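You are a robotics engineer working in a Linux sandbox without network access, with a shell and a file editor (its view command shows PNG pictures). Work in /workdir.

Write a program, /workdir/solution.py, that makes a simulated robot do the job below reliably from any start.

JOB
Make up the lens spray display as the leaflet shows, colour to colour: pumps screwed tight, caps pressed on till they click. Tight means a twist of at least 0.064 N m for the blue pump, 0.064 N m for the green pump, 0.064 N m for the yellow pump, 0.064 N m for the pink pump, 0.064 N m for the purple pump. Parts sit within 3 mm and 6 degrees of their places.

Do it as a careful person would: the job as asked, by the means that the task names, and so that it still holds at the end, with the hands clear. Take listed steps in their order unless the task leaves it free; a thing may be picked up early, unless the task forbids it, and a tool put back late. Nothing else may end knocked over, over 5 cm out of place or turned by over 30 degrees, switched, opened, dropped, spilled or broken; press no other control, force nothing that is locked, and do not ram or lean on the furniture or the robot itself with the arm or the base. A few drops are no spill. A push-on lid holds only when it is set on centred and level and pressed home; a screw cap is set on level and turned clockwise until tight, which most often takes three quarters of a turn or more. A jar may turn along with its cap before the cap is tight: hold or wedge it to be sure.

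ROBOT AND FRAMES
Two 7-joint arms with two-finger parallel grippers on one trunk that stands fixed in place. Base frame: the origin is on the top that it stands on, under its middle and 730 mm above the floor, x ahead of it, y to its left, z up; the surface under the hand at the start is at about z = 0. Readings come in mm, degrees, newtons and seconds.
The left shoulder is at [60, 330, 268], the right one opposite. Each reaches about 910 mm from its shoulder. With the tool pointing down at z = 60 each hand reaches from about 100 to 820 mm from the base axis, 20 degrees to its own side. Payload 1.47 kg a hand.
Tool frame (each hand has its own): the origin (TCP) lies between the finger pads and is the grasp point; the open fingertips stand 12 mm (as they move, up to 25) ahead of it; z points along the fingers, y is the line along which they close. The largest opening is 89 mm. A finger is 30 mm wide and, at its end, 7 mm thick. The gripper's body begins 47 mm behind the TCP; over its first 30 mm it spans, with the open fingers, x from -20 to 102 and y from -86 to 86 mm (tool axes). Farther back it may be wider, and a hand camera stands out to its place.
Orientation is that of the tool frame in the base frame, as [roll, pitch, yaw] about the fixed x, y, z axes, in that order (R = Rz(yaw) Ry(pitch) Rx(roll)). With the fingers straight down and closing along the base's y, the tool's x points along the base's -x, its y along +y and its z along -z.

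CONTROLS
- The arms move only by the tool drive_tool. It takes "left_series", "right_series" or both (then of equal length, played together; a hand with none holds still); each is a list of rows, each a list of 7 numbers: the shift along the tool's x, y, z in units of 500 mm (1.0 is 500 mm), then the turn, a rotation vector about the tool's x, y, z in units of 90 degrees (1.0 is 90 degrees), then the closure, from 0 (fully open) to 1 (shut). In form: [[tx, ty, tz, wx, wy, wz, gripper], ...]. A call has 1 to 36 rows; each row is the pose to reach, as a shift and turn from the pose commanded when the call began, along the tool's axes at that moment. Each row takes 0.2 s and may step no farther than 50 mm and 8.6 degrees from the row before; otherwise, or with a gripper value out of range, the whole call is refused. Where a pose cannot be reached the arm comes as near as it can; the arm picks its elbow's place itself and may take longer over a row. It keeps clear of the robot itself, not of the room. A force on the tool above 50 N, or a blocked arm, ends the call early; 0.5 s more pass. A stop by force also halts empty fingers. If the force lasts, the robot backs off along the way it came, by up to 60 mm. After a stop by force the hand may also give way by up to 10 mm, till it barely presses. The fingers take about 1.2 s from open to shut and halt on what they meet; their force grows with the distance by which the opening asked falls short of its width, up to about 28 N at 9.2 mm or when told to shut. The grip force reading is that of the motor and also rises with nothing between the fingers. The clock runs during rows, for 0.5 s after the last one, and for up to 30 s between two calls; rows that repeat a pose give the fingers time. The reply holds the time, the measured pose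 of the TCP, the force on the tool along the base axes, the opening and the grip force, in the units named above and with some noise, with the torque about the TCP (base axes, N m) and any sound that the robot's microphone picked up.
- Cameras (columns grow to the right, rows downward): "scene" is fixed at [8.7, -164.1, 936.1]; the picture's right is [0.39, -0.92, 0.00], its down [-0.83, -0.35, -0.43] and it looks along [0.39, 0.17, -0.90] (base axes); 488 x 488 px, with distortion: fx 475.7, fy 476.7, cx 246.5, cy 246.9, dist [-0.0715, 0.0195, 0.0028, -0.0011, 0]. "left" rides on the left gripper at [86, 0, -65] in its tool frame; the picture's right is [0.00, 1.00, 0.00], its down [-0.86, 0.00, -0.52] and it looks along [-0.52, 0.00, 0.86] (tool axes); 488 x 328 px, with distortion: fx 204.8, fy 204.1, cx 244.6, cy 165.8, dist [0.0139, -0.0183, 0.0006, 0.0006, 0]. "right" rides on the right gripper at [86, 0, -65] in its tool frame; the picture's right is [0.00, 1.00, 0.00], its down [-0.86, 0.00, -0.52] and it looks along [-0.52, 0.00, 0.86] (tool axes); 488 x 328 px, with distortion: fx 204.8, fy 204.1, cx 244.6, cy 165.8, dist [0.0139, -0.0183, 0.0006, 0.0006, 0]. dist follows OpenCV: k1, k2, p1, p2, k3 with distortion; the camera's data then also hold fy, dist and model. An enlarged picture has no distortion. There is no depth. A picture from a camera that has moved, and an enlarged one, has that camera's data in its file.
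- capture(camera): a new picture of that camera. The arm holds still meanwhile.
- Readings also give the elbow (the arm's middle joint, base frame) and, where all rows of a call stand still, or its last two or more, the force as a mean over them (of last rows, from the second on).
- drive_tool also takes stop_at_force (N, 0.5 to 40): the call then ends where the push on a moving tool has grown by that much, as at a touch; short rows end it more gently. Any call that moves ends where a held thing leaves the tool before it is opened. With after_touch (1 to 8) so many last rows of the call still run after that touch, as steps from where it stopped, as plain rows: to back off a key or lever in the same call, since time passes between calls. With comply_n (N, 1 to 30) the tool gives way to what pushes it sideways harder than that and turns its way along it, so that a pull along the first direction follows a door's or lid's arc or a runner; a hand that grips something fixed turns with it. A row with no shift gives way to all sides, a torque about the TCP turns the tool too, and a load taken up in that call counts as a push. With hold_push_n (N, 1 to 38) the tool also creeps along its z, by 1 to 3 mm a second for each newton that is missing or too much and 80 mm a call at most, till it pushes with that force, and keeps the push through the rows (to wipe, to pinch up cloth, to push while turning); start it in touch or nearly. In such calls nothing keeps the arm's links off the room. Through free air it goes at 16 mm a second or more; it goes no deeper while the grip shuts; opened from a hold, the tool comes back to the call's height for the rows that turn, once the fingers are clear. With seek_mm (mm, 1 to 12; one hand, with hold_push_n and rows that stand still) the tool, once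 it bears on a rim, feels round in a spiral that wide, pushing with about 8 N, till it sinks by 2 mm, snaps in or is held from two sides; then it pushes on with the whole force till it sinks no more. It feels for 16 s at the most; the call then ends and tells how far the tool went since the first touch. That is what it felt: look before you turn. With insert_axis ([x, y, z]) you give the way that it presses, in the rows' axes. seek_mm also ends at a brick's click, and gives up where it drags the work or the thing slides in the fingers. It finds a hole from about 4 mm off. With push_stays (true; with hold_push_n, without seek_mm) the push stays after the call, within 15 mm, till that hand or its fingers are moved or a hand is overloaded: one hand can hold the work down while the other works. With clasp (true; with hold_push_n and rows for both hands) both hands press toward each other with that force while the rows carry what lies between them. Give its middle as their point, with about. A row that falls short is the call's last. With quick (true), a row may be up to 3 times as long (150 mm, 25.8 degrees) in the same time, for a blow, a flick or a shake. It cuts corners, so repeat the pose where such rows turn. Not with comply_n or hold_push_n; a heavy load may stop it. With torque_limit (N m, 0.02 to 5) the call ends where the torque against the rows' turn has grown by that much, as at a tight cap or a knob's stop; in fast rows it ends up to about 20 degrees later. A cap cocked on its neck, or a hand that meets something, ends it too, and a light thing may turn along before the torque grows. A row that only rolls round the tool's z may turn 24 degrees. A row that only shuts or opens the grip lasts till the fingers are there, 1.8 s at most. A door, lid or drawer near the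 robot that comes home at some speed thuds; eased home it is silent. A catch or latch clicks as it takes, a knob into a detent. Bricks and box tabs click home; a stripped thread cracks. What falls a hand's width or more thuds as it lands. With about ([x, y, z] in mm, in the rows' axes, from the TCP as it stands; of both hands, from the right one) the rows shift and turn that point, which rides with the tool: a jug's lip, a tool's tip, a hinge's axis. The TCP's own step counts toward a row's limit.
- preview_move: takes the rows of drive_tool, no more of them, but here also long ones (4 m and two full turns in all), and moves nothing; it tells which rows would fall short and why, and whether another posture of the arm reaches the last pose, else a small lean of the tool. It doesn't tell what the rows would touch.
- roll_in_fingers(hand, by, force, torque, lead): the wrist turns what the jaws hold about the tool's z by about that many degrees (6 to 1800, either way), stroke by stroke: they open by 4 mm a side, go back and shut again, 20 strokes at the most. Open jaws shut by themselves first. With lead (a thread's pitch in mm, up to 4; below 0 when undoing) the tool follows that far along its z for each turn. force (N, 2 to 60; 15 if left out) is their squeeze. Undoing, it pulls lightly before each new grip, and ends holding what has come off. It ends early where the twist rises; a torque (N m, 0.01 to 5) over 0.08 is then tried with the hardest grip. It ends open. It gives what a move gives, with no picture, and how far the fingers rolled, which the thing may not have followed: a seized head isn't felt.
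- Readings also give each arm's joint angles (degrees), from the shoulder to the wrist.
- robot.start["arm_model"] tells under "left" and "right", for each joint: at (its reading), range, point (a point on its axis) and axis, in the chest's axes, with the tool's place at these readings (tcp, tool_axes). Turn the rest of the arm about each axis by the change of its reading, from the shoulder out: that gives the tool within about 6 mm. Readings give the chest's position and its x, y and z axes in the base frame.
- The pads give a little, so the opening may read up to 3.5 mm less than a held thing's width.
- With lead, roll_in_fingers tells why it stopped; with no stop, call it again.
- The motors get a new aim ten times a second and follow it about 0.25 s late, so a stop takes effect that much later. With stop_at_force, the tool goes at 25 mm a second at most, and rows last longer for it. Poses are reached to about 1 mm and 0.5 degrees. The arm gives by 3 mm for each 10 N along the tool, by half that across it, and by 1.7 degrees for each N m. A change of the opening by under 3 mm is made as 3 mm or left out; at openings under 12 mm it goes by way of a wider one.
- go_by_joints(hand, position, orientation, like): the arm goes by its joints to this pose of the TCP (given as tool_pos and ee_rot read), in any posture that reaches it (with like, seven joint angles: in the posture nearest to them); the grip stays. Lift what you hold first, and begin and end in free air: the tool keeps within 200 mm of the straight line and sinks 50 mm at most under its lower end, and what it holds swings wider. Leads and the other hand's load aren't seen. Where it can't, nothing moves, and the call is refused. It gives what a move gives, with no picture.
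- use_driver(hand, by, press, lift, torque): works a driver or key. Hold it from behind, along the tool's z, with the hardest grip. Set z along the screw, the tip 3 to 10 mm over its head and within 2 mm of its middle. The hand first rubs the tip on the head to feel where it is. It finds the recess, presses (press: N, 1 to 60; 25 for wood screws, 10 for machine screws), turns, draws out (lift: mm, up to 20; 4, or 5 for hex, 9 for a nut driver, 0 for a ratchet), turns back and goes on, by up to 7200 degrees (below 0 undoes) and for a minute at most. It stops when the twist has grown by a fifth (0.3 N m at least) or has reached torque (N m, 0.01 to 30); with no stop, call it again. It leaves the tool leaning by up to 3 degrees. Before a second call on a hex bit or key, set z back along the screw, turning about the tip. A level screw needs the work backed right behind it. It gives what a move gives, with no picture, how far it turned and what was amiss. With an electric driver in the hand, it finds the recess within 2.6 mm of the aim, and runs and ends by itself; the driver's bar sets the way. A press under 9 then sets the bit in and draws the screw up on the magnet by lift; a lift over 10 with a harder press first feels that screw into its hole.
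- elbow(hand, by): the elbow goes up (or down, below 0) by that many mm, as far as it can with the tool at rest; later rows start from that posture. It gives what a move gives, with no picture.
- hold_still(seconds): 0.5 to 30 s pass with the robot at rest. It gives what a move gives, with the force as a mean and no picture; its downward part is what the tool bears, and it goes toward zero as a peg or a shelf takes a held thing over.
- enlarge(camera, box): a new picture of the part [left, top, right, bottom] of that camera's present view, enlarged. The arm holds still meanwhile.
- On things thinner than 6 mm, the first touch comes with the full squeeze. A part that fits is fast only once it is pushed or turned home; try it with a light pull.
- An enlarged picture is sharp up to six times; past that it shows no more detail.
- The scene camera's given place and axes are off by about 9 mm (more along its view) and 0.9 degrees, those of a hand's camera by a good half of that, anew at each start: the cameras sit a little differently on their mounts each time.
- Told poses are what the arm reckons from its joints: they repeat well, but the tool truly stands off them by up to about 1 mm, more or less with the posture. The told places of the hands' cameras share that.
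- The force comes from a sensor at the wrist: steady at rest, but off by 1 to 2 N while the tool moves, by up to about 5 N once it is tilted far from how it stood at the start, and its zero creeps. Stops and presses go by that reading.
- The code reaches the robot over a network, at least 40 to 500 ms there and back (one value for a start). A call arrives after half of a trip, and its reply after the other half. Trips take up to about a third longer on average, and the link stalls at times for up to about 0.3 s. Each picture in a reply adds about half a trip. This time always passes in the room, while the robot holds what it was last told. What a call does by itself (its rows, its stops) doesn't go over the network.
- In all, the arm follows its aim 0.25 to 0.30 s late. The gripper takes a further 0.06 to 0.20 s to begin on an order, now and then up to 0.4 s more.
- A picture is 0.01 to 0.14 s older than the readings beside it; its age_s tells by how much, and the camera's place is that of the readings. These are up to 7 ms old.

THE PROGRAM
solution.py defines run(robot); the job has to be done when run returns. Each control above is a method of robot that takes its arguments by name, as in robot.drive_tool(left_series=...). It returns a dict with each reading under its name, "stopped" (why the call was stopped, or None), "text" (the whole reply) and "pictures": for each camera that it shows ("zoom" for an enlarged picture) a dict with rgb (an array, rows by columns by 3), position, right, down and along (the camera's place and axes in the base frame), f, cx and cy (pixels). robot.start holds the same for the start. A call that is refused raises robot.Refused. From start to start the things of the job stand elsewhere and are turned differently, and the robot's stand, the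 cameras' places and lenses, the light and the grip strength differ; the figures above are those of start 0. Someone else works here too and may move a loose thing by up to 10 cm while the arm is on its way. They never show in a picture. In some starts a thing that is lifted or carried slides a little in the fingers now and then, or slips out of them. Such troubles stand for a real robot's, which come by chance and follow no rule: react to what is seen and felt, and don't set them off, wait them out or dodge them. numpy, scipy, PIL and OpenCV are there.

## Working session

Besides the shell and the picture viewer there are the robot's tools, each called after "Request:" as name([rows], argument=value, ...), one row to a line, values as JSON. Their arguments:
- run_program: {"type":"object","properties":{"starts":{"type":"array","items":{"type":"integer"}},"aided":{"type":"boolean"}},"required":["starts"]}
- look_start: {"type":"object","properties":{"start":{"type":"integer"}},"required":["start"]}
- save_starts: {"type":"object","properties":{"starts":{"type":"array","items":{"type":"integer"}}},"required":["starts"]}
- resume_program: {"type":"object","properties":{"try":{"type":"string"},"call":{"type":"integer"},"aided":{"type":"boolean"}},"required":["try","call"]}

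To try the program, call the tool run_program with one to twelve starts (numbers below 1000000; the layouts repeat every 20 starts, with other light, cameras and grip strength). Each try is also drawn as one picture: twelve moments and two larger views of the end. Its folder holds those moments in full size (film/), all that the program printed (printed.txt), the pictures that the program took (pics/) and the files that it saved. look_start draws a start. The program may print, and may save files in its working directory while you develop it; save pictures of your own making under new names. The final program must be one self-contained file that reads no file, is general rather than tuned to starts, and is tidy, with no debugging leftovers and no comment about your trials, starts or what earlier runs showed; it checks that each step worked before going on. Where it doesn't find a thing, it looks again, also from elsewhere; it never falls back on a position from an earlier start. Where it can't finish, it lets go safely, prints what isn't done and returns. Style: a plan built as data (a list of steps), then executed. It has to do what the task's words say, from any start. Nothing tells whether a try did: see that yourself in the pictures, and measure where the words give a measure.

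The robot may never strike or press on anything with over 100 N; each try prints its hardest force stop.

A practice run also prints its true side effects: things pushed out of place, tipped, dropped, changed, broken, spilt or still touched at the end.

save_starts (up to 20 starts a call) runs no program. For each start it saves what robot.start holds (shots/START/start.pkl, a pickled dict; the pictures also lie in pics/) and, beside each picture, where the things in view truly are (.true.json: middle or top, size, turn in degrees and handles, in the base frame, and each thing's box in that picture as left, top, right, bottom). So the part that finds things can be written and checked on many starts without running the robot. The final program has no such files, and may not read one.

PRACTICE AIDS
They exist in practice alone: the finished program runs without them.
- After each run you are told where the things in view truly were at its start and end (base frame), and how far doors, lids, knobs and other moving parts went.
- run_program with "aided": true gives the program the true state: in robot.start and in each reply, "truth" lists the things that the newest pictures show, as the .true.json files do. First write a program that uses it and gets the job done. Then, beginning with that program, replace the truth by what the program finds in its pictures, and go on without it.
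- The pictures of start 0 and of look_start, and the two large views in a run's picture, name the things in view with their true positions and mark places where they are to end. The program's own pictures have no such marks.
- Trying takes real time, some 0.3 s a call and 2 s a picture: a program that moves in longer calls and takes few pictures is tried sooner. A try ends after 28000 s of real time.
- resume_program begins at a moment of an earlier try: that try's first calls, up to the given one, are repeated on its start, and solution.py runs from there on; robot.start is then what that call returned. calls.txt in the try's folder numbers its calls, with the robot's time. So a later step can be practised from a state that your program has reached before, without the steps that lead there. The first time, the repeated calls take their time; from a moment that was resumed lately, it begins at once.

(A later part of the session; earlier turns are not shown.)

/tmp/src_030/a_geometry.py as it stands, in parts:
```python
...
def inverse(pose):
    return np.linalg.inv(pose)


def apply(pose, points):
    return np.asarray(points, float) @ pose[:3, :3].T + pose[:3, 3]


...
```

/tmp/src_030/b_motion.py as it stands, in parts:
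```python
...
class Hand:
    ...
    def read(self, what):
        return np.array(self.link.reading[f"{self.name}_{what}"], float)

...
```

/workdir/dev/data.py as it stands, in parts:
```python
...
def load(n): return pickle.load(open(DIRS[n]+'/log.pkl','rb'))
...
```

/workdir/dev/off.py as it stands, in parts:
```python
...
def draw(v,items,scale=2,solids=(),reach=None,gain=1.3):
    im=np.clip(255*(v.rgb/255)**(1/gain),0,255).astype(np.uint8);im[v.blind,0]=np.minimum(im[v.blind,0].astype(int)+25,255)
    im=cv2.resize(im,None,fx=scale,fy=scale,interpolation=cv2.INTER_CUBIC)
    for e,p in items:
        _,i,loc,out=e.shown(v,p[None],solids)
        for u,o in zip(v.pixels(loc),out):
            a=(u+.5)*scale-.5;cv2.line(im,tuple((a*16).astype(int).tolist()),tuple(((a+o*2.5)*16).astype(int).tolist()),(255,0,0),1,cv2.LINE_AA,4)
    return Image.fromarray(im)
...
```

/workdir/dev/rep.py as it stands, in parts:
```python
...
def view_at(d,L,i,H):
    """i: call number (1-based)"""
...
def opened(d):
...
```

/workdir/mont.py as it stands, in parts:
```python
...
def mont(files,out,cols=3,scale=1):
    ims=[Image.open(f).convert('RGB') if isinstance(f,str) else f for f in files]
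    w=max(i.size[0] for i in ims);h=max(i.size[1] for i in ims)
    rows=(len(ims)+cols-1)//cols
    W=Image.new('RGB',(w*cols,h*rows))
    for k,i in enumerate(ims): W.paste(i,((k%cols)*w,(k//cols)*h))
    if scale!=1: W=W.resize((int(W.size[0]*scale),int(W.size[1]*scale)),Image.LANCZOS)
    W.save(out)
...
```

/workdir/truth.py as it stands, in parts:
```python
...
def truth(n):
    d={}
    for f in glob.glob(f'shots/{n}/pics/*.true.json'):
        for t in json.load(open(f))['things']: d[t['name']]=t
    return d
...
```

```bash
cd /workdir; cat src/g_grasps.py src/h_handling.py
```

```text
# ---------------------------------------------------------------- choosing grasps

@dataclass
class Grip:
    """How a kind of thing is held: its width, the heights on its axis at which the pads may meet it, how far
    the fingers may reach past that point, the turn after which it is the same again, and the tool's most lean.
    The card is held off its middle, so that the camera sees its end."""
    width: float
    heights: tuple
    depths: tuple
    period: int
    most_lean: float = 62.0
    off_middle: float = 0.0


GRIPS = {"bottle": Grip(28, (58, 48), (17, 11, 7), 90), "pump": Grip(23, (8, 13), (9.2, 6, 4), 15),
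         "cap": Grip(20, (16, 20), (10, 7.5, 5), 15), "card": Grip(3, (150,), (30,), 180, 12, 45),
         "holder": Grip(44, (46,), (14,), 180, 32)}
AMPLE_GAP, LEAST_GAP = 4.0, 1.5


def grasps(thing, pose):
    """Ways to hold a thing at a pose: the tool's poses in the thing's frame, and what each has against it."""
    grip, up = GRIPS[thing.kind], pose[2, :3]
    if abs(up[2]) < 0.7:
        rolls = (0,) if thing.kind == "bottle" else (0, -7.5, 7.5, -15, 15)
        facing = 90 * round(heading(up) / 90) if thing.kind == "bottle" else heading(up)
        turns = [(facing + half + roll, abs(roll)) for half in (0, 180) for roll in rolls]
    else:
        turns = [(angle, 0) for angle in range(0, 360, grip.period)]
    poses, costs = [], []
    for (angle, roll), tilt in product(turns, range(-180, 180, 10)):
        attitude = turn(z=angle) @ shift(-grip.off_middle) @ aim(0, tilt)
        down = -up @ attitude[:3, :3]
        if down[2] < np.cos(np.radians(grip.most_lean)):
            continue
        for (k, height), (j, depth) in product(enumerate(grip.heights), enumerate(grip.depths)):
            snug = np.sign(down[0]) * max(0, 15 - depth / max(2 * abs(down[0]), 1e-3))
            for aside in [snug] + [aside for aside in (-9, 9) if abs(aside - snug) > 4]:
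                behind = (depth - 15 * abs(down[0]) + aside * down[0]) / down[2]
                if behind > 3 or aside == snug:
                    poses.append(shift(z=height) @ attitude @ shift(-aside, 0, behind - fingertip(grip.width)))
                    costs.append(roll + 4 * k + 6 * j + 15 * (aside != snug))
    return np.array(poses), np.array(costs, float)


def spins(thing, pose):
    """The poses at which a thing looks the same as at this one."""
    return np.array([pose @ turn(z=angle) for angle in range(0, 360, GRIPS[thing.kind].period)])


def leaning(tools):
    """What the tool's lean has against each of its poses."""
    angles = np.degrees(np.arccos(np.clip(-tools[..., 2, 2], -1, 1)))
    return np.where(angles < 95, angles ** 2 / 500, np.inf)


def crowding(solids, thing, tools, least_gap):
    """What the lack of room has against each pose of the tool at a thing."""
    gaps = Space(None, solids, NO_ARM, GRIPS[thing.kind].width + 6, WRIST).hand_gap(tools)
    return np.where(gaps > least_gap, 3 * np.maximum(0, 7 - gaps) + 0.3 * np.maximum(0, 20 - gaps), np.inf)


def hiding(bench, thing, tools, points):
    """What each pose of the tool has against it if its camera would not see the point from above there."""
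    cameras = shift(z=HOVER) @ tools @ bench.hands[0].mount
    _, down, depth = np.einsum("nab,na->bn", cameras[:, :3, :3], points - cameras[:, :3, 3])
    return 30 * (abs(down) > 0.72 * depth) + 10 * ~unhidden(cameras[:, :3, 3] - (0, 0, 40), points, bench.solids(thing))


def down_to(tool):
    """The way from the air to a pose: straight down, but along the fingers where the mast hangs over the table."""
    slanted = norm(tool[:2, 3]) < 135 and tool[2, 2] < -0.6
    back = tool[:3, 2] / tool[2, 2] if slanted else np.array([0, 0, 1])
    return [shift(*back * HOVER) @ tool, tool]


def reaching(bench, hand, thing, tool, *onward):
    """The postures from which a hand can go down to a pose at a thing, and straight on from there."""
    space, path = bench.space(hand, GRIPS[thing.kind].width + 6, thing), [*down_to(tool), *onward]
    poses = [between(a, b, part) for a, b in zip(path, path[1:]) for part in np.linspace(0, 1, 9)]
    return space.postures(path, hand.joints) if space.hand_gap(poses).min() > 1 else []


def best_of_each_attitude(tools, costs):
    """The numbers of the usable poses, best first, with no more than three that are turned alike."""
    order, counts = [], Counter()
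    for k in np.argsort(costs)[:np.isfinite(costs).sum()]:
        counts[attitude := tuple(tools[k, :3, :3].round(2).flat)] += 1
        if counts[attitude] <= 3:
            order.append(k)
    return order


@dataclass
class Way:
    hand: Hand
    grasp: np.ndarray
    goal: np.ndarray


def best_way(bench, thing, goals, least_gap, start=None):
    """The best hand, grasp and goal to take a thing from its place, or from start, to one of the goals."""
    holding = [hand for hand in bench.hands if hand.load is thing and start is None]
    start = thing.pose if start is None else start
    holds, costs = (holding[0].grasp[None], np.zeros(1)) if holding else grasps(thing, start)
    costs = costs + leaning(goals @ holds[:, None]).min(1)
    holds, costs = holds[np.isfinite(costs)], costs[np.isfinite(costs)]
    if len(holds) and not holding:
        picks = start @ holds
        costs += leaning(picks) + crowding(bench.solids(thing), thing, picks, least_gap)
        costs += hiding(bench, thing, picks, start[:3, 3] + (0, 0, 5))
        for failed in thing.failed:
            costs += 25 * (norm(rotvec(inverse(failed) @ picks)) < 18)
    order = best_of_each_attitude(holds, costs)[:120]
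    if not order:
        return None
    places = (goals @ holds[order, None]).reshape(-1, 4, 4)
    mouths = np.tile(goals[:, :3, 3] + (0, 0, 3 if thing.kind == "pump" else 21), (len(order), 1))
    totals = np.repeat(costs[order], len(goals)) + crowding(bench.solids(thing), thing, places, least_gap)
    totals += leaning(places) - np.repeat(leaning(places).reshape(len(order), -1).min(1), len(goals))
    totals += hiding(bench, thing, places, mouths)
    known = {}

    def reaches(hand, tool):
        key = hand.name, *np.round(tool[:3, 3] / 60), *np.round(tool[:3, :3].ravel() * 5)
        if key not in known and len(known) < 160:
            known[key] = len(reaching(bench, hand, thing, tool)) > 0
        return known.get(key, False)

    hands = holding or bench.nearer_first(start, goals[0])
    totals = totals + 5 * np.arange(len(hands))[:, None]
    for rank, k in zip(*np.unravel_index(np.argsort(totals, axis=None)[:np.isfinite(totals).sum()], totals.shape)):
        hand, grasp = hands[rank], holds[order[k // len(goals)]]
        ends = [places[k]] if holding else [start @ grasp, places[k]]
        if all(reaches(hand, end) for end in ends) and all(len(reaching(bench, hand, thing, end)) for end in ends):
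            return Way(hand, grasp, goals[k % len(goals)])
    return None


def best_opening(bench, hand, thing, tool):
    """The opening that leaves the fingers most room, both to the thing and to what stands round it."""
    width = GRIPS[thing.kind].width
    room = {width + 2 * play: min(play, bench.space(hand, width + 2 * play, thing).hand_gap([tool])[0])
            for play in (3, 4.5, 6, 8, 12)}
    return max(14.0, max(room, key=lambda opening: room[opening] + opening / 20))


def pick_costs(solids, part, least_gap):
    """The tool's poses at which a part could be taken, best first, and what each has against it."""
    holds, costs = grasps(part, part.pose)
    picks = part.pose @ holds
    costs += leaning(picks) + np.minimum(leaning(holds), 30) + crowding(solids, part, picks, least_gap)
    order = np.argsort(costs)[:np.isfinite(costs).sum()]
    return picks[order], costs[order]


def open_spots(bench, part):
    """Spots of the open table, and the room round each; those with most come first."""
    free = np.ones((len(TABLE_Y), len(TABLE_X)), np.uint8)
    for pose, half, _ in bench.solids(part):
        corners = apply(pose, list(product(*zip(-half, half))))[:, :2] - (TABLE_X[0], TABLE_Y[0])
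        cv2.fillConvexPoly(free, cv2.convexHull((corners / GRID).round().astype(np.int32)), 0)
    x, y = np.meshgrid(TABLE_X, TABLE_Y)
    room = cv2.distanceTransform(free, cv2.DIST_L2, 5) * GRID * ((x > 160) & (x < 500) & (abs(y) < 310))
    merit = np.minimum(room, 80) - np.hypot(x - 280, y) / 25
    for _ in range(5):
        k = merit.argmax()
        merit[np.hypot(x - x.flat[k], y - y.flat[k]) < 70] = -np.inf
        yield x.flat[k], y.flat[k], room.flat[k]


def resting_places(bench, part):
    """Poses at which a part could rest on the open table."""
    for x, y, room in open_spots(bench, part):
        for stance in STANCES.get(part.kind, ())[:2]:
            lying = stance.rest[2, 2] < 0.5
            if stance.rest[2, 3] < BLOCK_HEIGHT and room > (46 if lying else 32):
                for yaw in (180, 225, 135, 270, 90)[:5 if lying else 1]:
                    yield flat(x, y, yaw) @ shift(12 * (part.kind == "pump")) @ stance.rest


def slides(bench):
    """The poses to which the holder can be slid without touching anything."""
    holder, space = bench.holder, Space(None, bench.solids(bench.holder), NO_ARM, 0)
    rim = mark(oblong(270, 44), 12, "wood").point
    moves = np.array([flat(x, y, yaw) for x, y, yaw in
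                      product(range(-160, 161, 20), range(-80, 81, 8), (0, -6, 6, -14, 14))])
    travel = norm(apply_all(moves, rim) - rim).max(1)
    first_gap = space.room_gap(apply(holder.pose, rim)[None], np.zeros(len(rim)))[0]
    for part in (1, 0.5, 0.15, 0.75, 0.3):
        poses = holder.pose @ np.array([between(shift(), move, part) for move in moves])
        gaps = space.room_gap(apply_all(poses, rim), np.zeros(len(rim)))
        clear = gaps > np.minimum(6, first_gap - 0.7 + 0.08 * part * travel)
        moves, travel = moves[clear], travel[clear]
    return holder.pose @ moves, travel


# ---------------------------------------------------------------- taking and putting down

def take(bench, way, thing, *onward):
    """Goes over a thing, looks where it is now, and shuts the fingers on it."""
    hand, planned = way.hand, thing.pose @ way.grasp
    hand.grip(best_opening(bench, hand, thing, planned))
    bench.travel(hand, reaching(bench, hand, thing, planned, *onward))
    views = (bench.look_with_both if is_lying_pump(thing) else bench.look)(hand, apply(thing.pose, thing.corners))
    bench.refind(thing, views)
    bench.watch(views, thing)
    tool = thing.pose @ way.grasp
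    if thing.lost or differ(planned, tool, 10, 10):
        raise Trouble(f"the {thing} is not where it was")
    if bench.space(hand, hand.width, thing).hand_gap([tool])[0] < 0.5:
        raise Trouble(f"there is less room round the {thing} than it seemed")
    if hand.line(*down_to(tool), stop_at_force=5)["stopped"]:
        if differ(hand.pose, tool, 3, 2):
            thing.failed, thing.lost = (*thing.failed, tool), True
            raise Trouble(f"the hand did not get down to the {thing}")
        hand.rise(1.5)
    error, opening = inverse(tool) @ hand.pose, hand.width
    hand.grip(0)
    if not fills(thing, hand):
        thing.failed, thing.lost = (*thing.failed, tool), True
        hand.grip(opening)
        raise Trouble(f"the fingers did not shut on the {thing} as they should")
    hand.load, hand.grasp = thing, way.grasp @ shift(error[0, 3], 0, error[2, 3])


def fills(thing, hand):
    """Whether the fingers stand as they do when they hold this thing."""
    width = GRIPS[thing.kind].width
    return max(1.2, width - 4) < hand.width < width + 2.5


def lift(bench, way, thing):
    take(bench, way, thing)
    for rider in bench.riders(thing):
        rider.base = None
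    expect_free(way.hand.line(down_to(way.hand.pose)[0]))
    check_load(way.hand)


def bring(bench, hand, goals):
    """Carries the load to where it hangs over the best of the goals, and gives that goal."""
    part = hand.load
    way = best_way(bench, part, goals, AMPLE_GAP) or best_way(bench, part, goals, LEAST_GAP)
    if way is None:
        raise Trouble(f"the {part} cannot be put there as it is held")
    bench.travel(hand, reaching(bench, hand, part, way.goal @ hand.grasp))
    return way.goal


def check_load(hand):
    if not fills(hand.load, hand):
        raise Trouble(f"the {hand.load} has left the fingers")


def note_slide(bench, hand):
    """Looks from two sides how the load sits in the fingers by now."""
    if hand.load.kind in ("bottle", "pump"):
        views = bench.look_with_both(hand, apply(hand.load_pose, hand.load.corners))
        hand.grasp = match_in_hand(views[1::2], hand.load, hand.pose, hand.grasp, bench.solids())


def let_go(bench, hand, pose):
    """Opens the fingers on a load that has come to rest at a pose, and draws the hand back."""
    thing = hand.load
    hand.grip(best_opening(bench, hand, thing, hand.pose))
    bench.move(thing, pose)
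    hand.load, thing.failed = None, ()
    expect_free(hand.rise(HOVER))


def put_down(bench, hand, goals):
    """Sets the load down at one of the goals, and looks how it has come to rest."""
    part, goal = hand.load, bring(bench, hand, goals)
    check_load(hand)
    bench.watch(bench.look(hand))
    end = goal @ hand.grasp
    if not hand.line(shift(z=HOVER) @ end, shift(z=15) @ end, stop_at_force=4)["stopped"]:
        hand.line(shift(z=-4) @ end, pace=2, stop_at_force=2.5)
    if hand.height > end[2, 3] + 25:
        raise Trouble(f"the {part} met something before it was down")
    let_go(bench, hand, goal)
    bench.refind(part, bench.look(hand, apply(goal, part.corners)), SURE)


def unload(bench, hand):
    """Frees a hand: its load goes where it came from or to an open place, if need be just as it is held."""
    part = hand.load
    places = [part.pose] + [place for place in islice(resting_places(bench, part), 10) if bench.rng.random() < 0.6]
    goals = np.vstack([spins(part, place) for place in places])
    if best_way(bench, part, goals, LEAST_GAP) is None:
        goals = np.array([flat(x, y) @ aim(yaw) @ inverse(hand.grasp)
                          for x, y, _ in open_spots(bench, part) for yaw in range(0, 360, 90)])
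        low = min(apply(goals[0], part.corners)[:, 2].min(), (goals[0] @ hand.grasp)[2, 3] - 27)
        goals = shift(z=1 - low) @ goals
    put_down(bench, hand, goals)


def lay_aside(bench, part, least_gap, onward=None):
    """Moves a part to an open place, one from which it can go on to the onward goals; tells whether it could."""
    if not len(pick_costs(bench.solids(part), part, least_gap)[0]):
        return False
    for place in islice(resting_places(bench, part), 14):
        goals = spins(part, place)
        way = best_way(bench, part, goals, least_gap)
        if way and (onward is None or part.pose[2, 2] < -0.7 or best_way(bench, part, onward, least_gap, place)):
            lift(bench, way, part)
            put_down(bench, way.hand, goals)
            return True
    return False


def slide_holder(bench, goal):
    """Slides the pump holder over the table; tells whether a hand could."""
    holder = bench.holder
    way = best_way(bench, holder, goal[None], LEAST_GAP)
    if way is None or not len(reaching(bench, way.hand, holder, holder.pose @ way.grasp, goal @ way.grasp)):
        return False
    hand = way.hand
    take(bench, way, holder, goal @ way.grasp)
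    if bench.holder_home is None:
        bench.holder_home = holder.pose
    hand.rise(2.5)
    hand.line(shift(z=2.5) @ goal @ hand.grasp, pace=5, turn_pace=1.5, stop_at_force=7)
    hand.rise(-3)
    let_go(bench, hand, flat(*hand.load_pose[:2, 3], heading(hand.load_pose[:, 0])))
    views = bench.look(hand)
    bench.refind(holder, views)
    bench.watch(views, holder)
    return True


def make_room(bench, part, least_gap):
    """Moves the holder or a loose part that keeps the fingers from a part; tells whether it did."""
    holder = bench.holder
    picks, costs = (values[:60] for values in pick_costs(bench.solids(part, holder), part, least_gap))
    carries = any(other.pose[2, 3] > HOLDER_HEIGHT - 5 for other in bench.parts.values() if not (other.base or other.lost))
    if len(picks) and not carries and np.isinf(crowding(holder.solids(), part, picks, least_gap)).any():
        poses, travel = slides(bench)
        totals = travel / 12 + [(costs + crowding(holder.solids(pose), part, picks, least_gap)).min() for pose in poses]
        for k in np.argsort(totals)[:4]:
            if np.isfinite(totals[k]) and travel[k] and slide_holder(bench, poses[k]):
                return True
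    loose = [other for other in bench.parts.values() if not (other is part or other.base or other.lost)]
    for other in sorted(loose, key=lambda other: norm(other.pose[:3, 3] - part.pose[:3, 3]))[:2]:
        if len(pick_costs(bench.solids(part, other), part, least_gap)[0]) and lay_aside(bench, other, least_gap):
            return True
    return False


def fetch(bench, part, goals, insist):
    """Takes up a part so that it can go to one of the goals, and gives the hand. If it is hard to get at,
    that is put off, unless insist is set: then it is first laid elsewhere, or room is made."""
    for hand in bench.hands:
        if hand.load is part:
            return hand
    if part.lost:
        raise Trouble(f"the {part} is not found")
    for least_gap in (AMPLE_GAP, LEAST_GAP):
        for _ in range(3):
            if way := best_way(bench, part, goals, least_gap):
                lift(bench, way, part)
                return way.hand
            if not insist:
                raise Trouble(f"the {part} is hard to get at")
            if part is bench.card or not (lay_aside(bench, part, least_gap, goals) or make_room(bench, part, least_gap)):
                break
    raise Trouble(f"no hand can get at the {part}")


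# ---------------------------------------------------------------- fitting parts to the display

@dataclass
class Seat:
    """How high over its pocket's floor a kind of part is let go, and how far it has gone in by then.

    A stout part that meets a rim feels round for the opening. A slender one would tip in the fingers;
    it is raised and tried again a little to one side, along the tool's x or y."""
    height: float
    depth: float
    feels: bool = True
    asides: tuple = ((0, 0),) * 3


SEATS = {"bottle": Seat(0, 20),
         "pump": Seat(BOTTLE_HEIGHT, TUBE_LENGTH, False, ((0, 0), (4, 0), (-4, 0), (0, 0))),
         "cap": Seat(SHOULDER + COLLAR_HEIGHT, PUMP_HEIGHT - COLLAR_HEIGHT),
         "card": Seat(0, 20, False, ((0, 0), (0, 0.9), (0, -0.9), (2, 0), (-2, 0), (0, 1.8), (0, -1.8)))}


def seat_of(part):
    """Where a part is let go, in the block's frame."""
    return POCKETS.get(part.colour, SLOT) @ shift(z=SEATS[part.kind].height)


def sight_block(bench, hand, views):
    """The block's pose as the hand that took the views has to take it, the arm's own small errors included.
    Where they show it poorly, the other hand looks too."""
    block = bench.block
    if match_in_place(views, block, bench.hiders(block))[0] < SURE:
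        bench.refind(block, views + bench.look(bench.other(hand), apply(block.pose, block.corners)), 0.25)
    else:
        bench.refind(block, views)
    if block.lost:
        raise Trouble("the block is not where it was")
    return fit(views, block.edges, block.pose, (2, 2, 0.7, 0.15, 0.15, 1), (2.5, 1.5, 1), bench.hiders(block))


def hang_over_seat(bench, hand):
    """Carries the load over its seat, wherever the block is by now; gives its goal in the block's frame."""
    for _ in range(3):
        before = bench.block.pose
        goal = inverse(before) @ bring(bench, hand, spins(hand.load, before @ seat_of(hand.load)))
        views = bench.look(hand)
        sight_block(bench, hand, views)
        bench.watch(views, bench.block)
        if not differ(before, bench.block.pose, 10, 5):
            return goal
    raise Trouble("the block does not stay in its place")


def insert(bench, hand):
    """Lowers the load into its seat till it bears; gives its pose there and what was heard."""
    part, seat = hand.load, SEATS[hand.load.kind]
    goal = hang_over_seat(bench, hand)
    for along_x, along_y in seat.asides:
        over = shift(z=seat.depth + 10) @ bench.block.pose @ goal
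        above = shift(z=max(0, hand.height - (over @ hand.grasp)[2, 3])) @ over
        if hand.line(above @ hand.grasp, over @ hand.grasp, stop_at_force=4)["stopped"]:
            hand.rise(10)
        check_load(hand)
        views = bench.look(hand, np.vstack([apply(shift(z=z) @ over, part.corners) for z in (0, -25)]))
        pose = sight_block(bench, hand, views) @ goal
        end = pose @ hand.grasp
        end[:3, 3] += apply(turn(z=heading(end[:, 1]) - 90), (along_x, along_y, 0))
        heard = hand.line(shift(z=seat.depth + 5) @ end, shift(z=-7) @ end, pace=2.5, stop_at_force=3)["text"]
        if seat.feels and hand.height > end[2, 3] + seat.depth / 2:
            heard += hand.rise(end[2, 3] - 7 - hand.height, pace=2, stop_at_force=7)["text"]
        if seat.feels and hand.height > end[2, 3] + seat.depth / 2:
            heard += hand.drive([hand.pose] * 3, hold_push_n=5, seek_mm=3, insert_axis=(-hand.pose[2, :3]).tolist())["text"]
            heard += hand.rise(end[2, 3] - 7 - hand.height, pace=2.5, stop_at_force=3)["text"]
        check_load(hand)
        if hand.height < end[2, 3] + 10:
            return bench.block.pose @ goal, heard
        hand.rise(end[2, 3] + seat.depth + 12 - hand.height, pace=10)
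        note_slide(bench, hand)
    raise Trouble(f"the {part} does not go into its place")


def offset_from(bench, views, block_pose, part):
    """How well a part on the block is seen at its pose, and how much higher than that it stands."""
    pose = block_pose @ inverse(bench.block.pose) @ part.pose
    guesses = [pose @ shift(z=z) for z in np.arange(-3, 13, 1.5)]
    score, found = match(views, outline(part.kind, part.colour, pale="any"), guesses, (0.6, 0.6, 3, 1, 1, 1),
                         bench.hiders(part), 1.2)
    return score, (inverse(pose) @ found)[2, 3]


def check_seated(bench, views, block_pose, part):
    """Makes sure that a part sits on the block where it should."""
    score, height = offset_from(bench, views, block_pose, part)
    if score < UNLIKELY or abs(height) > 6:
        bench.take_off_block(part)
        raise Trouble(f"the {part} does not sit in its place")


def confirm(bench, hand, part):
    """Looks whether a part that was let go sits where it should."""
    bench.put_on_block(part)
    views = bench.look(hand, apply(part.pose, part.corners))
    check_seated(bench, views, sight_block(bench, hand, views), part)
```

```bash
cd /workdir; cat src/i_steps.py src/j_plan.py; cat dev/x_card.py; cat dev/trace.py dev/build.sh dev/tr.sh dev/rep.py dev/off.py dev/sub.py
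```

```text
# ---------------------------------------------------------------- the steps

TIGHT_TWIST = 0.11      # N m
SCREW_OPENING = 32.0
SCREW_HOLDS = 36.0, 30.5    # the TCP's first and least height over the shoulder


def survey(bench, *_):
    """Looks the table over with both hands, sets the cameras right and finds everything."""
    for hand in bench.hands:
        if hand.height < 310:
            hand.rise(320 - hand.height)
    bench.park(bench.hands[1])
    views = [view for more in bench.tour() for view in more]
    bench.move(bench.block, calibrate(views))
    for thing in (bench.holder, bench.card):
        score, pose = bench.find(thing, views)
        if score < LIKELY:
            raise Trouble(f"the {thing} is not found")
        thing.pose, thing.lost = pose, False
    bench.stand.pose = flat(*bench.card.pose[:2, 3], heading(bench.card.pose[:, 0]))
    leaflets = find_leaflets(views)
    if not leaflets:
        raise Trouble("the leaflet is not found")
    bench.fixtures = MAST + PEDESTALS + [solid for pose in leaflets for solid in Thing("leaflet").solids(pose)]
    bench.fixtures = bench.fixtures + find_clutter(views, bench.solids(), leaflets)
    bench.surveyed = True
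    for part in bench.parts.values():
        bench.refind(part, views)


def clear_round_block(bench, *_):
    """Lays aside the parts that the fingers can get at now, but could not once the display stands."""
    seated = [solid for part in bench.parts.values() for solid in part.solids(bench.block.pose @ seat_of(part))]
    for part in bench.parts.values():
        if part.kind != "bottle" and not part.lost and norm(part.pose[:3, 3] - bench.block.pose[:3, 3]) < 220:
            others = bench.solids(bench.holder, *bench.parts.values())
            if not len(pick_costs(others + seated, part, AMPLE_GAP)[0]):
                lay_aside(bench, part, AMPLE_GAP)


def place(bench, part, insist):
    """Fetches a part and lowers it into its seat; gives the hand, which still holds it, its pose and what was heard."""
    hand = fetch(bench, part, spins(part, bench.block.pose @ seat_of(part)), insist)
    return hand, *insert(bench, hand)


def seat_bottle(bench, bottle, insist):
    hand, pose, _ = place(bench, bottle, insist)
    let_go(bench, hand, pose)
    confirm(bench, hand, bottle)


def fit_pump(bench, pump, insist):
    if bench.parts["bottle", pump.colour] not in bench.done:
        raise Trouble("its bottle is not in its pocket")
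    if not pump.base:
        hand, pose, _ = place(bench, pump, insist)
        let_go(bench, hand, pose)
        bench.put_on_block(pump)
    screw(bench, pump)


def screwing_stroke(bench, pump):
    """A hand, its posture over the pump and the turn that it has room for from there."""
    low = bench.block.pose @ POCKETS[pump.colour] @ shift(z=SHOULDER + SCREW_HOLDS[1] - 1)
    options = []
    for hand in bench.nearer_first(low):
        space, arm = bench.space(hand, SCREW_OPENING, pump), hand.arm
        clockwise = np.sign(arm.axes[6] @ arm.tool_upright[:3, 2])
        for posture in [p for yaw in (0, 180) for p in space.postures(down_to(low @ aim(yaw)), hand.joints)[:1]]:
            postures = np.tile(posture, (65, 1))
            postures[:, 6] = clockwise * np.arange(-160, 161, 5)
            free = (space.hand_gap(shift(z=-HOVER) @ arm.tool(postures)) > 3) & (space.link_gap(postures) > 0)
            runs = np.flatnonzero(np.diff(np.r_[0, free, 0])).reshape(-1, 2)
            options += [(5.0 * (end - first - 1), hand, postures[first]) for first, end in runs]
        if max([angle for angle, *_ in options], default=0) >= 120:
            break
    angle, hand, posture = max(options, key=lambda option: option[0], default=(0, None, None))
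    if angle < 30:
        raise Trouble(f"there is no room to turn the {pump}")
    return hand, posture, angle


def stands_down(bench, hand, pump):
    """Whether the collar of a pump between the open fingers is seen to be down on its bottle."""
    views = bench.look(hand, apply(pump.pose, pump.corners))
    score, height = offset_from(bench, views, sight_block(bench, hand, views), pump)
    return score > UNLIKELY and height < 2.5


def screw(bench, pump):
    """Turns a pump that stands on its bottle clockwise till it is down and twice holds the twist asked."""
    hand, posture, stroke = screwing_stroke(bench, pump)
    hand.grip(SCREW_OPENING)
    bench.travel(hand, [posture])
    yaw, before, home = heading(hand.pose[:, 0]) + 180, bench.block.pose, POCKETS[pump.colour] @ shift(z=SHOULDER)
    foot = (sight_block(bench, hand, bench.look(hand, apply(pump.pose, pump.corners))) @ home)[:3, 3]
    if differ(before, bench.block.pose, 10, 5):
        raise Trouble("the block is not where it was")
    pump.pose = bench.block.pose @ home
    hold, turned, stops = SCREW_HOLDS[0], 0.0, 0
    while turned < 1500 and stops < 4:
        start = shift(*foot + (0, 0, hold)) @ aim(yaw)
        expect_free(hand.line(shift(z=max(0, hand.height - start[2, 3])) @ start, start, stop_at_force=5))
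        hand.grip(0)
        if not fills(pump, hand):
            hand.grip(SCREW_OPENING)
            bench.take_off_block(pump)
            raise Trouble(f"the {pump} is not on its bottle")
        wrist = hand.joints[6]
        angle, pace = (min(stroke, 60), 6) if stops else (stroke, 12)
        stopped = hand.roll(angle, pace, hold_push_n=4, torque_limit=TIGHT_TWIST)["stopped"]
        angle, hold = abs(hand.joints[6] - wrist), max(SCREW_HOLDS[1], hand.height - foot[2])
        hand.grip(SCREW_OPENING)
        if stopped and "torque" not in stopped:
            raise Trouble(stopped)
        turned, stops = turned + angle, (stops * (angle < 45) + 1) * bool(stopped)
        if stops > 1 and (turned > 640 or stands_down(bench, hand, pump)):
            return expect_free(hand.rise(HOVER))
        hand.roll(-angle, 24)
    raise Trouble(f"the {pump} does not come down tight")


def press_cap(bench, cap, insist):
    if bench.parts["pump", cap.colour] not in bench.done:
        raise Trouble("its pump is not screwed on")
    hand, pose, heard = place(bench, cap, insist)
    for force in (10, 14):
        if "snap" not in heard:
            heard += hand.rise(-10, pace=1, stop_at_force=force)["text"]
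    let_go(bench, hand, pose)
    confirm(bench, hand, cap)
    if "snap" not in heard:
        cap.base = None
        raise Trouble(f"the {cap} did not click")


def put_holder_back(bench, *_):
    home = bench.holder_home
    if home is not None and differ(home, bench.holder.pose, 5, 3) and not slide_holder(bench, home):
        raise Trouble("no hand can get at the holder")


def slot_card(bench, card, insist):
    hand, pose, _ = place(bench, card, insist)
    let_go(bench, hand, pose)
    bench.put_on_block(card)


def inspect(bench, *_):
    """Looks at the display from in front, to see that all is still where it was put."""
    block = bench.block.pose
    for hand, aside in product(bench.nearer_first(block), (0, 80, -80)):
        eye = lookout(*apply(block, (aside, -190, 350)), heading(block[:, 1]), 10)
        postures = bench.space(hand, FULL_OPENING).postures([eye], hand.joints)
        if len(postures) and not hand.load:
            hand.grip(FULL_OPENING)
            bench.travel(hand, postures)
            views = bench.look(hand, apply(block @ SLOT, bench.card.corners * (1.2, 30, 1)))
            seen = sight_block(bench, hand, views)
            for part in bench.riders(bench.block):
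                if part.kind in ("cap", "card"):
                    check_seated(bench, views, seen, part)
            return
    raise Trouble("no hand gets in front of the display")


def withdraw(bench, *_):
    for hand in bench.hands:
        if hand.load:
            unload(bench, hand)
        bench.park(hand)


# ---------------------------------------------------------------- the plan

MOST_TRIES = 8
MOST_SEARCHES = 3


@dataclass
class Step:
    """Steps of one stage may be done in any order."""
    stage: int
    action: object
    part: Thing = None
    tries: int = 0
    trouble: str = "it was not tried"

    def __str__(self):
        return self.action.__name__.replace("_", " ") + (f" ({self.part})" if self.part else "")

    @property
    def subject(self):
        return self.part or self.action


def make_plan(bench):
    return [Step(1, survey),
            Step(2, clear_round_block),
            *[Step(3, seat_bottle, bench.parts["bottle", colour]) for colour in COLOURS],
            *[Step(4, fit_pump, bench.parts["pump", colour]) for colour in COLOURS],
            *[Step(5, press_cap, bench.parts["cap", colour]) for colour in COLOURS],
            Step(6, put_holder_back),
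            Step(7, slot_card, bench.card),
            Step(8, inspect),
            Step(9, withdraw)]


def recover(bench):
    """After a trouble: gets the hands up and, but for the card, empty."""
    for hand in bench.hands:
        part = hand.load
        if part and not fills(part, hand):
            hand.load, part.pose, part.lost = None, None, True
        if not hand.load and hand.closure > 0.99:
            hand.grip(hand.width + 10)
        if hand.height < (235 if part is bench.card else 165):
            hand.rise(HOVER)
    for hand in bench.hands:
        if hand.load and hand.load is not bench.card:
            unload(bench, hand)


def execute(bench, plan):
    """Does the steps stage by stage; one that meets trouble goes to the end of its stage."""
    troubled = False
    while pending := [step for step in plan if step.subject not in bench.done and step.tries < MOST_TRIES]:
        step = min(pending, key=lambda step: (step.stage, step.tries))
        if step.stage > 1 and not bench.surveyed:
            break
        step.tries += 1
        try:
            if troubled:
                recover(bench)
            wanted = [thing for thing in bench.things if thing.lost
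                      and thing.searches < (MOST_SEARCHES if thing in (step.part, bench.block) else 1)]
            if bench.surveyed and wanted:
                bench.search(wanted)
            step.action(bench, step.part, step.tries > 1)
            bench.done.add(step.subject)
            troubled = False
        except Trouble as trouble:
            step.trouble, troubled = str(trouble), True


def run(robot):
    bench = Bench(robot)
    plan = make_plan(bench)
    execute(bench, plan)
    undone = [step for step in plan if step.subject not in bench.done]
    for step in undone:
        print(f"Not done: {step}, since {step.trouble}.")
    if not undone:
        print("The display is made up.")

# ---- experiment: the card alone
_refind=Bench.refind
def _rf2(self,thing,views,*a):
    if thing.kind=='card' and self.surveyed: return 1.0
    return _refind(self,thing,views,*a)
Bench.refind=_rf2
is_lying_pump=lambda t:t.kind=='card'
def slot_card(bench,card,insist):
    hand=fetch(bench,card,spins(card,bench.block.pose@SLOT),insist)
    T('MARK lifted');bench.look(hand,apply(hand.load_pose,card.corners[card.corners[:,0]*hand.grasp[0,0]>0]))
    goal=hang_over_seat(bench,hand);side=np.sign(hand.grasp[0,0]);corner=shift(100*side)
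    ends=card.corners[card.corners[:,0]*side>0]
    def tipped(pose,z): return pose@corner@shift(z=z)@turn(y=2.5*side)@inverse(corner)@hand.grasp
    for k,across in enumerate((0,0,.8,-.8,0,1.5,-1.5)):
        hand.line(tipped(bench.block.pose@goal,26),stop_at_force=4)
        T('MARK hover');NOTES.append(dict(i=len(LOG),tool=hand.pose,grasp=hand.grasp,block=bench.block.pose,solids=bench.solids(),mount=hand.mount))
        views=bench.look(hand,apply(hand.load_pose,ends),apply(hand.load_pose,ends[ends[:,2]<1]))
        pose=sight_block(bench,hand,views)@goal@shift(0,across)
        if not hand.line(tipped(pose,16),pace=1,stop_at_force=2.5)['stopped']: break
    hand.line(tipped(pose,8),pose@shift(z=3)@hand.grasp,pose@shift(z=-7)@hand.grasp,pace=2.5,stop_at_force=3)
    r=hand.grip(4.5);T('width',hand.width);hand.drive([hand.pose]*4);T('width',hand.width)
    bench.move(card,bench.block.pose@goal);hand.load=None
    hand.rise(45,pace=5);hand.rise(55)
    bench.put_on_block(card);bench.look(hand,apply(card.pose,card.corners))
_plan2=make_plan
def make_plan(b): return [s for s in _plan2(b) if s.stage in(1,7,8)]
MOST_TRIES=2


# ================= development trace
import pickle,time,traceback
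np.set_printoptions(precision=1,suppress=True,linewidth=250)
LOG=[];NOTES=[];PR=[];TR=[];TRUTH={};NOW=[0]
def T(*a): TR.append(f'{len(LOG)+1:4d} {NOW[0]:6.1f} '+' '.join(f'{x:.2f}' if isinstance(x,(float,np.floating)) else str(x) for x in a))
def P(*a): T(*a);print(TR[-1][:110]) if len(PR)<6 else 0;PR.append(0)
def six(D): return np.r_[D[:3,3],rotvec(D)]
_call=Link.call
def _c(self,control,**k):
    if NOW[0]>LIMIT or len(LOG)>1500 or time.process_time()-C0>CPU: raise SystemError('limit')
    try: r=_call(self,control,**k)
    except Trouble as e: LOG.append((control,k,str(e)));T('REFUSED',str(e)[:200]);raise
    LOG.append((control,k,{a:({c:{x:y for x,y in p.items() if x!='rgb'} for c,p in b.items()} if a=='pictures' else b) for a,b in r.items()}))
    NOW[0]=r.get('t',NOW[0])
    for t in r.get('truth',[]): TRUTH[t['name']]=t
    if 'left_tool_pos' in r:
        h=k.get('hand') or ('left' if 'left_series' in k else 'right')
        extra=[l for l in r['text'].split('\n') if not l.startswith(('left_','right_','chest','t:')) and 'joints allow' not in l]
        if extra or 'hold_push_n' in k or 'stop_at_force' in k: T('   ',h[0],control[:5],{a:b for a,b in k.items() if 'series' not in a and a not in('position','orientation','like','insert_axis','hand')},np.array(r[h+'_tool_pos']),'w',r[h+'_gripper_width'],'F',np.array(r[h+'_contact_force']),'M',r[h+'_moment'],[e[:150] for e in extra])
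    return r
Link.call=_c
def _wrap(owner,name,pre=None,post=None):
    f=owner[name] if isinstance(owner,dict) else getattr(owner,name)
    def w(*a,**k):
        s=pre(*a) if pre else None
        r=f(*a,**k)
        if post: post(r,s,*a)
        return r
    w.__name__=name
    if isinstance(owner,dict): owner[name]=w
    else: setattr(owner,name,w)
G_=globals()
def err(t,pose=None):
    pose=t.pose if pose is None else pose
    n={'block':'counter block','card':'header card','holder':'pump holder'}.get(t.kind,str(t))
    if n not in TRUTH or pose is None: return ''
    return 'err '+str(apply(pose,[0,0,dict(bottle=38.5,pump=-7.25,cap=12,block=14,card=80,holder=28)[t.kind]])-TRUTH[n]['centre'])+f' tilt {lean(pose):.0f}/{TRUTH[n]["tilt"]}'
lam=lambda Q:round(float(np.degrees(np.arccos(np.clip(-Q[2,2],-1,1)))))
_wrap(G_,'take',lambda b,w,t,*o:T('TAKE',t,w.hand.name,'lean',lam(t.pose@w.grasp),lam(w.goal@w.grasp),'at',t.pose[:3,3]),lambda r,s,b,w,t,*o:T('  gripped',w.hand.width,six(inverse(w.grasp)@w.hand.grasp)))
def _rf(r,s,b,t,v,*a):
    d=six(inverse(s)@t.pose) if s is not None and t.pose is not None else np.zeros(6)
    if not a or r<.4 or abs(d[:3]).max()>2.5: (P if s is not None and (t.lost or abs(d[:3]).max()>10) else T)('  refind' if not a else '  watch',t,r,len(v),d,'LOST'*int(t.lost),err(t))
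_wrap(Bench,'refind',lambda b,t,*a:t.pose,_rf)
def _ih(r,s,v,p,tool,g,sol):
    NOTES.append(dict(i=len(LOG),n=4,kind=p.kind,colour=p.colour,tool=tool,grasp=g,solids=sol))
    (T if r is g else P)('  in hand',p,'same' if r is g else six(inverse(r)@g),err(p,tool@inverse(r)))
_wrap(G_,'match_in_hand',None,_ih)
_wrap(G_,'sight_block',None,lambda r,s,b,h,v:T('  sight',six(inverse(b.block.pose)@r)))
_wrap(G_,'offset_from',None,lambda r,s,b,v,bp,p:T('  offset',p,r[0],r[1],TRUTH.get(str(p),{}).get('centre'),TRUTH.get(str(p),{}).get('tilt')))
_wrap(G_,'unload',lambda b,h:P('unload',h.load))
_wrap(G_,'lay_aside',None,lambda r,s,b,p,*a:r and P('laid aside',p))
_wrap(G_,'slide_holder',lambda b,g:P('slide',(g-b.holder.pose)[:2,3]))
_wrap(G_,'screwing_stroke',None,lambda r,s,b,p:T('SCREW',p,r[0].name,r[2]))
_wrap(Bench,'search',lambda b,w:P('search',[str(t) for t in w]))
_wrap(G_,'recover',lambda b:T('recover'))
_plan=make_plan
def make_plan(b):
    plan=_plan(b)
    def mk(f,s):
        def a(*x):
            T('STEP',s,s.tries)
            try: f(*x)
            except Trouble as e: (T if 'hard to get' in str(e) else P)('!!',s,':',e);raise
            finally: _save()
        a.__name__=f.__name__;return a
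    for s in plan: s.action=mk(s.action,s)
    return [s for s in plan if s.stage<=LAST]
LIMIT=1300;LAST=99;CPU=450;C0=time.process_time()
def _save(): open('trace.txt','w').write('\n'.join(TR)+'\n')
_run=run
def run(robot):
    t0=time.process_time()
    try: _run(robot)
    except SystemError: print('LIMIT')
    except Exception: print(traceback.format_exc()[-900:])
    finally:
        seeks=sum('seek_mm' in k for _,k,_ in LOG);print('calls',len(LOG),'t',NOW[0],'cpu',round(time.process_time()-t0),'seeks',seeks)
        _save();pickle.dump(NOTES,open('notes.pkl','wb'));pickle.dump([('start',{},{a:b for a,b in robot.start.items() if a!='pictures'})]+LOG,open('log.pkl','wb'))
cd /workdir; cat src/[a-z]_*.py dev/trace.py > solution.py; [ -n "$1" ] && echo "$1" >> solution.py; python3 -c "exec(open('solution.py').read())"
# usage: tr.sh run from to [width]
sed 's/the commanded pose.*//; s/the force on the tool changed by as much as was asked/force/; s/stopped in row/st/; s/{.stop_at_force.: \([0-9.]*\)}/f\1/; s/ (left hand)//; s/ (right hand)//' /workdir/runs/$1/trace.txt | awk -v a=$2 -v b=$3 '$1>=a && $1<=b' | cut -c1-${4:-170}
"""views of a traced run (rgb from the PNGs), cameras calibrated as in the run"""
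exec(open('/workdir/dev/off.py').read())
import os
def runlog(d):
    L=pickle.load(open(f'/workdir/runs/{d}/log.pkl','rb'))
    return L
def view_at(d,L,i,H):
    """i: call number (1-based)"""
    a,k,r=L[i];last=next(L[j][2] for j in range(i,-1,-1) if not isinstance(L[j][2],str) and 'left_tool_pos' in L[j][2])
    h=H[k['camera']];h.set(last);name,p=list(r['pictures'].items())[0]
    allf=sorted([f for f in glob.glob(f'/workdir/runs/{d}/pics/*.png') if not os.path.basename(f).startswith('000')],key=lambda f:int(os.path.basename(f).split('_')[0]))
    n=sum(len(x[2].get('pictures',{})) for x in L[1:i] if not isinstance(x[2],str))
    fs=[allf[n]];assert fs[0].endswith(name+'.png'),(fs,name)
    p=dict(p,rgb=np.array(Image.open(fs[0]).convert('RGB')))
    v=View(p,h,NO_ARM);v.box=k.get('box');v.i=i;v.truth={t['name']:t for t in r.get('truth',[])};return v
def shots(L): return [i for i,(a,k,r) in enumerate(L) if a in('capture','enlarge') and not isinstance(r,str) and k['camera']!='scene']
def opened(d):
    L=runlog(d);H={n:FH(n) for n in HANDS};c=f'/tmp/cal_{d}.pkl'
    if os.path.exists(c):
        m,blk=pickle.load(open(c,'rb'))
        for n in H: H[n].mount,H[n].cast=m[n]
    else:
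        V=[view_at(d,L,i,H) for i in shots(L)[:24]]
        blk=calibrate(V);pickle.dump(({n:(H[n].mount,H[n].cast) for n in H},blk),open(c,'wb'))
    return L,H,blk
"""offline helpers: exec the sources, build views from logs"""
import sys,glob,time;sys.path[:0]=['/workdir/dev','/workdir']
for f in sorted(glob.glob('/workdir/src/[a-z]_*.py')): exec(compile(open(f).read(),f,'exec'))
from data import *
from mont import mont
from PIL import Image
np.set_printoptions(precision=2,suppress=True,linewidth=200)
class FH:
    def __init__(s,name): s.name=name;s.mount=None;s.cast=None
    def set(s,r):
        s.pose=shift(*r[s.name+'_tool_pos']);s.pose[:3,:3]=Rotation.from_euler('xyz',r[s.name+'_ee_rot'],degrees=True).as_matrix();s.width=r[s.name+'_gripper_width']
def views_of(L,H=None):
    H=H or {n:FH(n) for n in HANDS};out=[];last=None
    for i,(a,k,r) in enumerate(L):
        if 'left_tool_pos' in r: last=r
        if a in('capture','enlarge') and k['camera']!='scene':
            h=H[k['camera']];h.set(last);v=View(list(r['pictures'].values())[0],h,NO_ARM);v.box=k.get('box');v.i=i;v.truth={t['name']:t for t in r.get('truth',[])};out.append(v)
    return H,out
def draw(v,items,scale=2,solids=(),reach=None,gain=1.3):
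    im=np.clip(255*(v.rgb/255)**(1/gain),0,255).astype(np.uint8);im[v.blind,0]=np.minimum(im[v.blind,0].astype(int)+25,255)
    im=cv2.resize(im,None,fx=scale,fy=scale,interpolation=cv2.INTER_CUBIC)
    for e,p in items:
        _,i,loc,out=e.shown(v,p[None],solids)
        for u,o in zip(v.pixels(loc),out):
            a=(u+.5)*scale-.5;cv2.line(im,tuple((a*16).astype(int).tolist()),tuple(((a+o*2.5)*16).astype(int).tolist()),(255,0,0),1,cv2.LINE_AA,4)
    return Image.fromarray(im)
def tpose(t): return flat(t['centre'][0],t['centre'][1],t['yaw'])

def survey_views(n):
    L=load(n);H,V=views_of(L);T=alltruth(L);cal=pickle.load(open('/tmp/cal.pkl','rb'))[n]
    for k in H:H[k].mount=cal[0][k]
    for v in V:v.mask()
    return H,V,T,cal[1]
def crop(v,items,X,half,size=300,solids=(),gain=1.3):
    l=apply(inverse(v.pose),X);u=v.pixels(l);r=half*v.focal/l[2];k=size/2/r
    M=np.array([[k,0,size/2-k*u[0]],[0,k,size/2-k*u[1]]])
    im=np.clip(255*(v.rgb/255)**(1/gain),0,255).astype(np.uint8);im[v.blind,0]=np.minimum(im[v.blind,0].astype(int)+25,255)
    im=cv2.warpAffine(im,M,(size,size),flags=cv2.INTER_CUBIC)
    for e,p in items:
        _,i,loc,out=e.shown(v,p[None],solids)
        for a,o in zip(v.pixels(loc)@M[:,:2].T+M[:,2],out):
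            cv2.line(im,tuple((a*16).astype(int).tolist()),tuple(((a+o*2)*16).astype(int).tolist()),(255,0,0),1,cv2.LINE_AA,4)
    return Image.fromarray(im)
def bestview(V,X,k=0):
    c=[v for v in V if v.sees(np.array([X])).all()]
    return sorted(c,key=lambda v:-v.focal/norm(v.pose[:3,3]-X))[min(k,len(c)-1)]
def sub(f,*pairs):
    s=open('/workdir/src/'+f).read()
    for a,b in pairs:
        assert s.count(a)==1,(f,a,s.count(a))
        s=s.replace(a,b)
    open('/workdir/src/'+f,'w').write(s)
def swap(f,first,last,new):
    """replace from the line starting with first up to (not including) the line starting with last"""
    s=open('/workdir/src/'+f).read();i=s.index(first);j=s.index(last,i+1) if last else len(s)
    open('/workdir/src/'+f,'w').write(s[:i]+new+s[j:])
```

```bash
cd /workdir; ls runs | tail -30; cat > /tmp/c1.py <<'E'
exec(open('/workdir/dev/rep.py').read())
ims=[]
for s in (53,56,62,70):
    d=f'031_start{s}';L,H,blk=opened(d);N=[n for n in pickle.load(open(f'/workdir/runs/{d}/notes.pkl','rb')) if 'block' in n]
    n=N[0];i=n['i']
    V=[view_at(d,L,i+k,H) for k in (1,2,3)]
    held=n['tool']@inverse(n['grasp'])
    t=V[0].truth.get('header card');print(s,len(N),n['grasp'][:3,3],t and (t['centre'],t['yaw'],t['tilt']),apply(held,(0,0,80)))
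    for v in V: ims.append(draw(v,[],1))
mont(ims,'/tmp/m.png',3)
E
python3 /tmp/c1.py
```

```text
027_start48
027_start49
027_start50
027_start51
028_start2
029_start2
030_start52
030_start53
030_start54
030_start55
030_start56
030_start57
030_start58
030_start59
030_start60
030_start61
030_start62
030_start63
031_start53
031_start55
031_start56
031_start62
031_start64
031_start65
031_start66
031_start67
031_start68
031_start69
031_start70
031_start71
53 1 [-44.77   0.   144.28] ([429.0, 17.0, 118.0], 87.0, 2) [429.76  16.89 117.77]
56 1 [-44.9    0.   144.43] ([358.0, 5.0, 118.0], 89.0, 2) [358.73   4.35 117.73]
62 1 [-44.94   0.   144.04] ([356.0, -27.0, 117.0], -90.0, 3) [356.03 -25.97 117.41]
70 1 [-45.97   0.   144.42] ([387.0, -82.0, 119.0], -89.0, 3) [387.27 -61.13 117.66]
```

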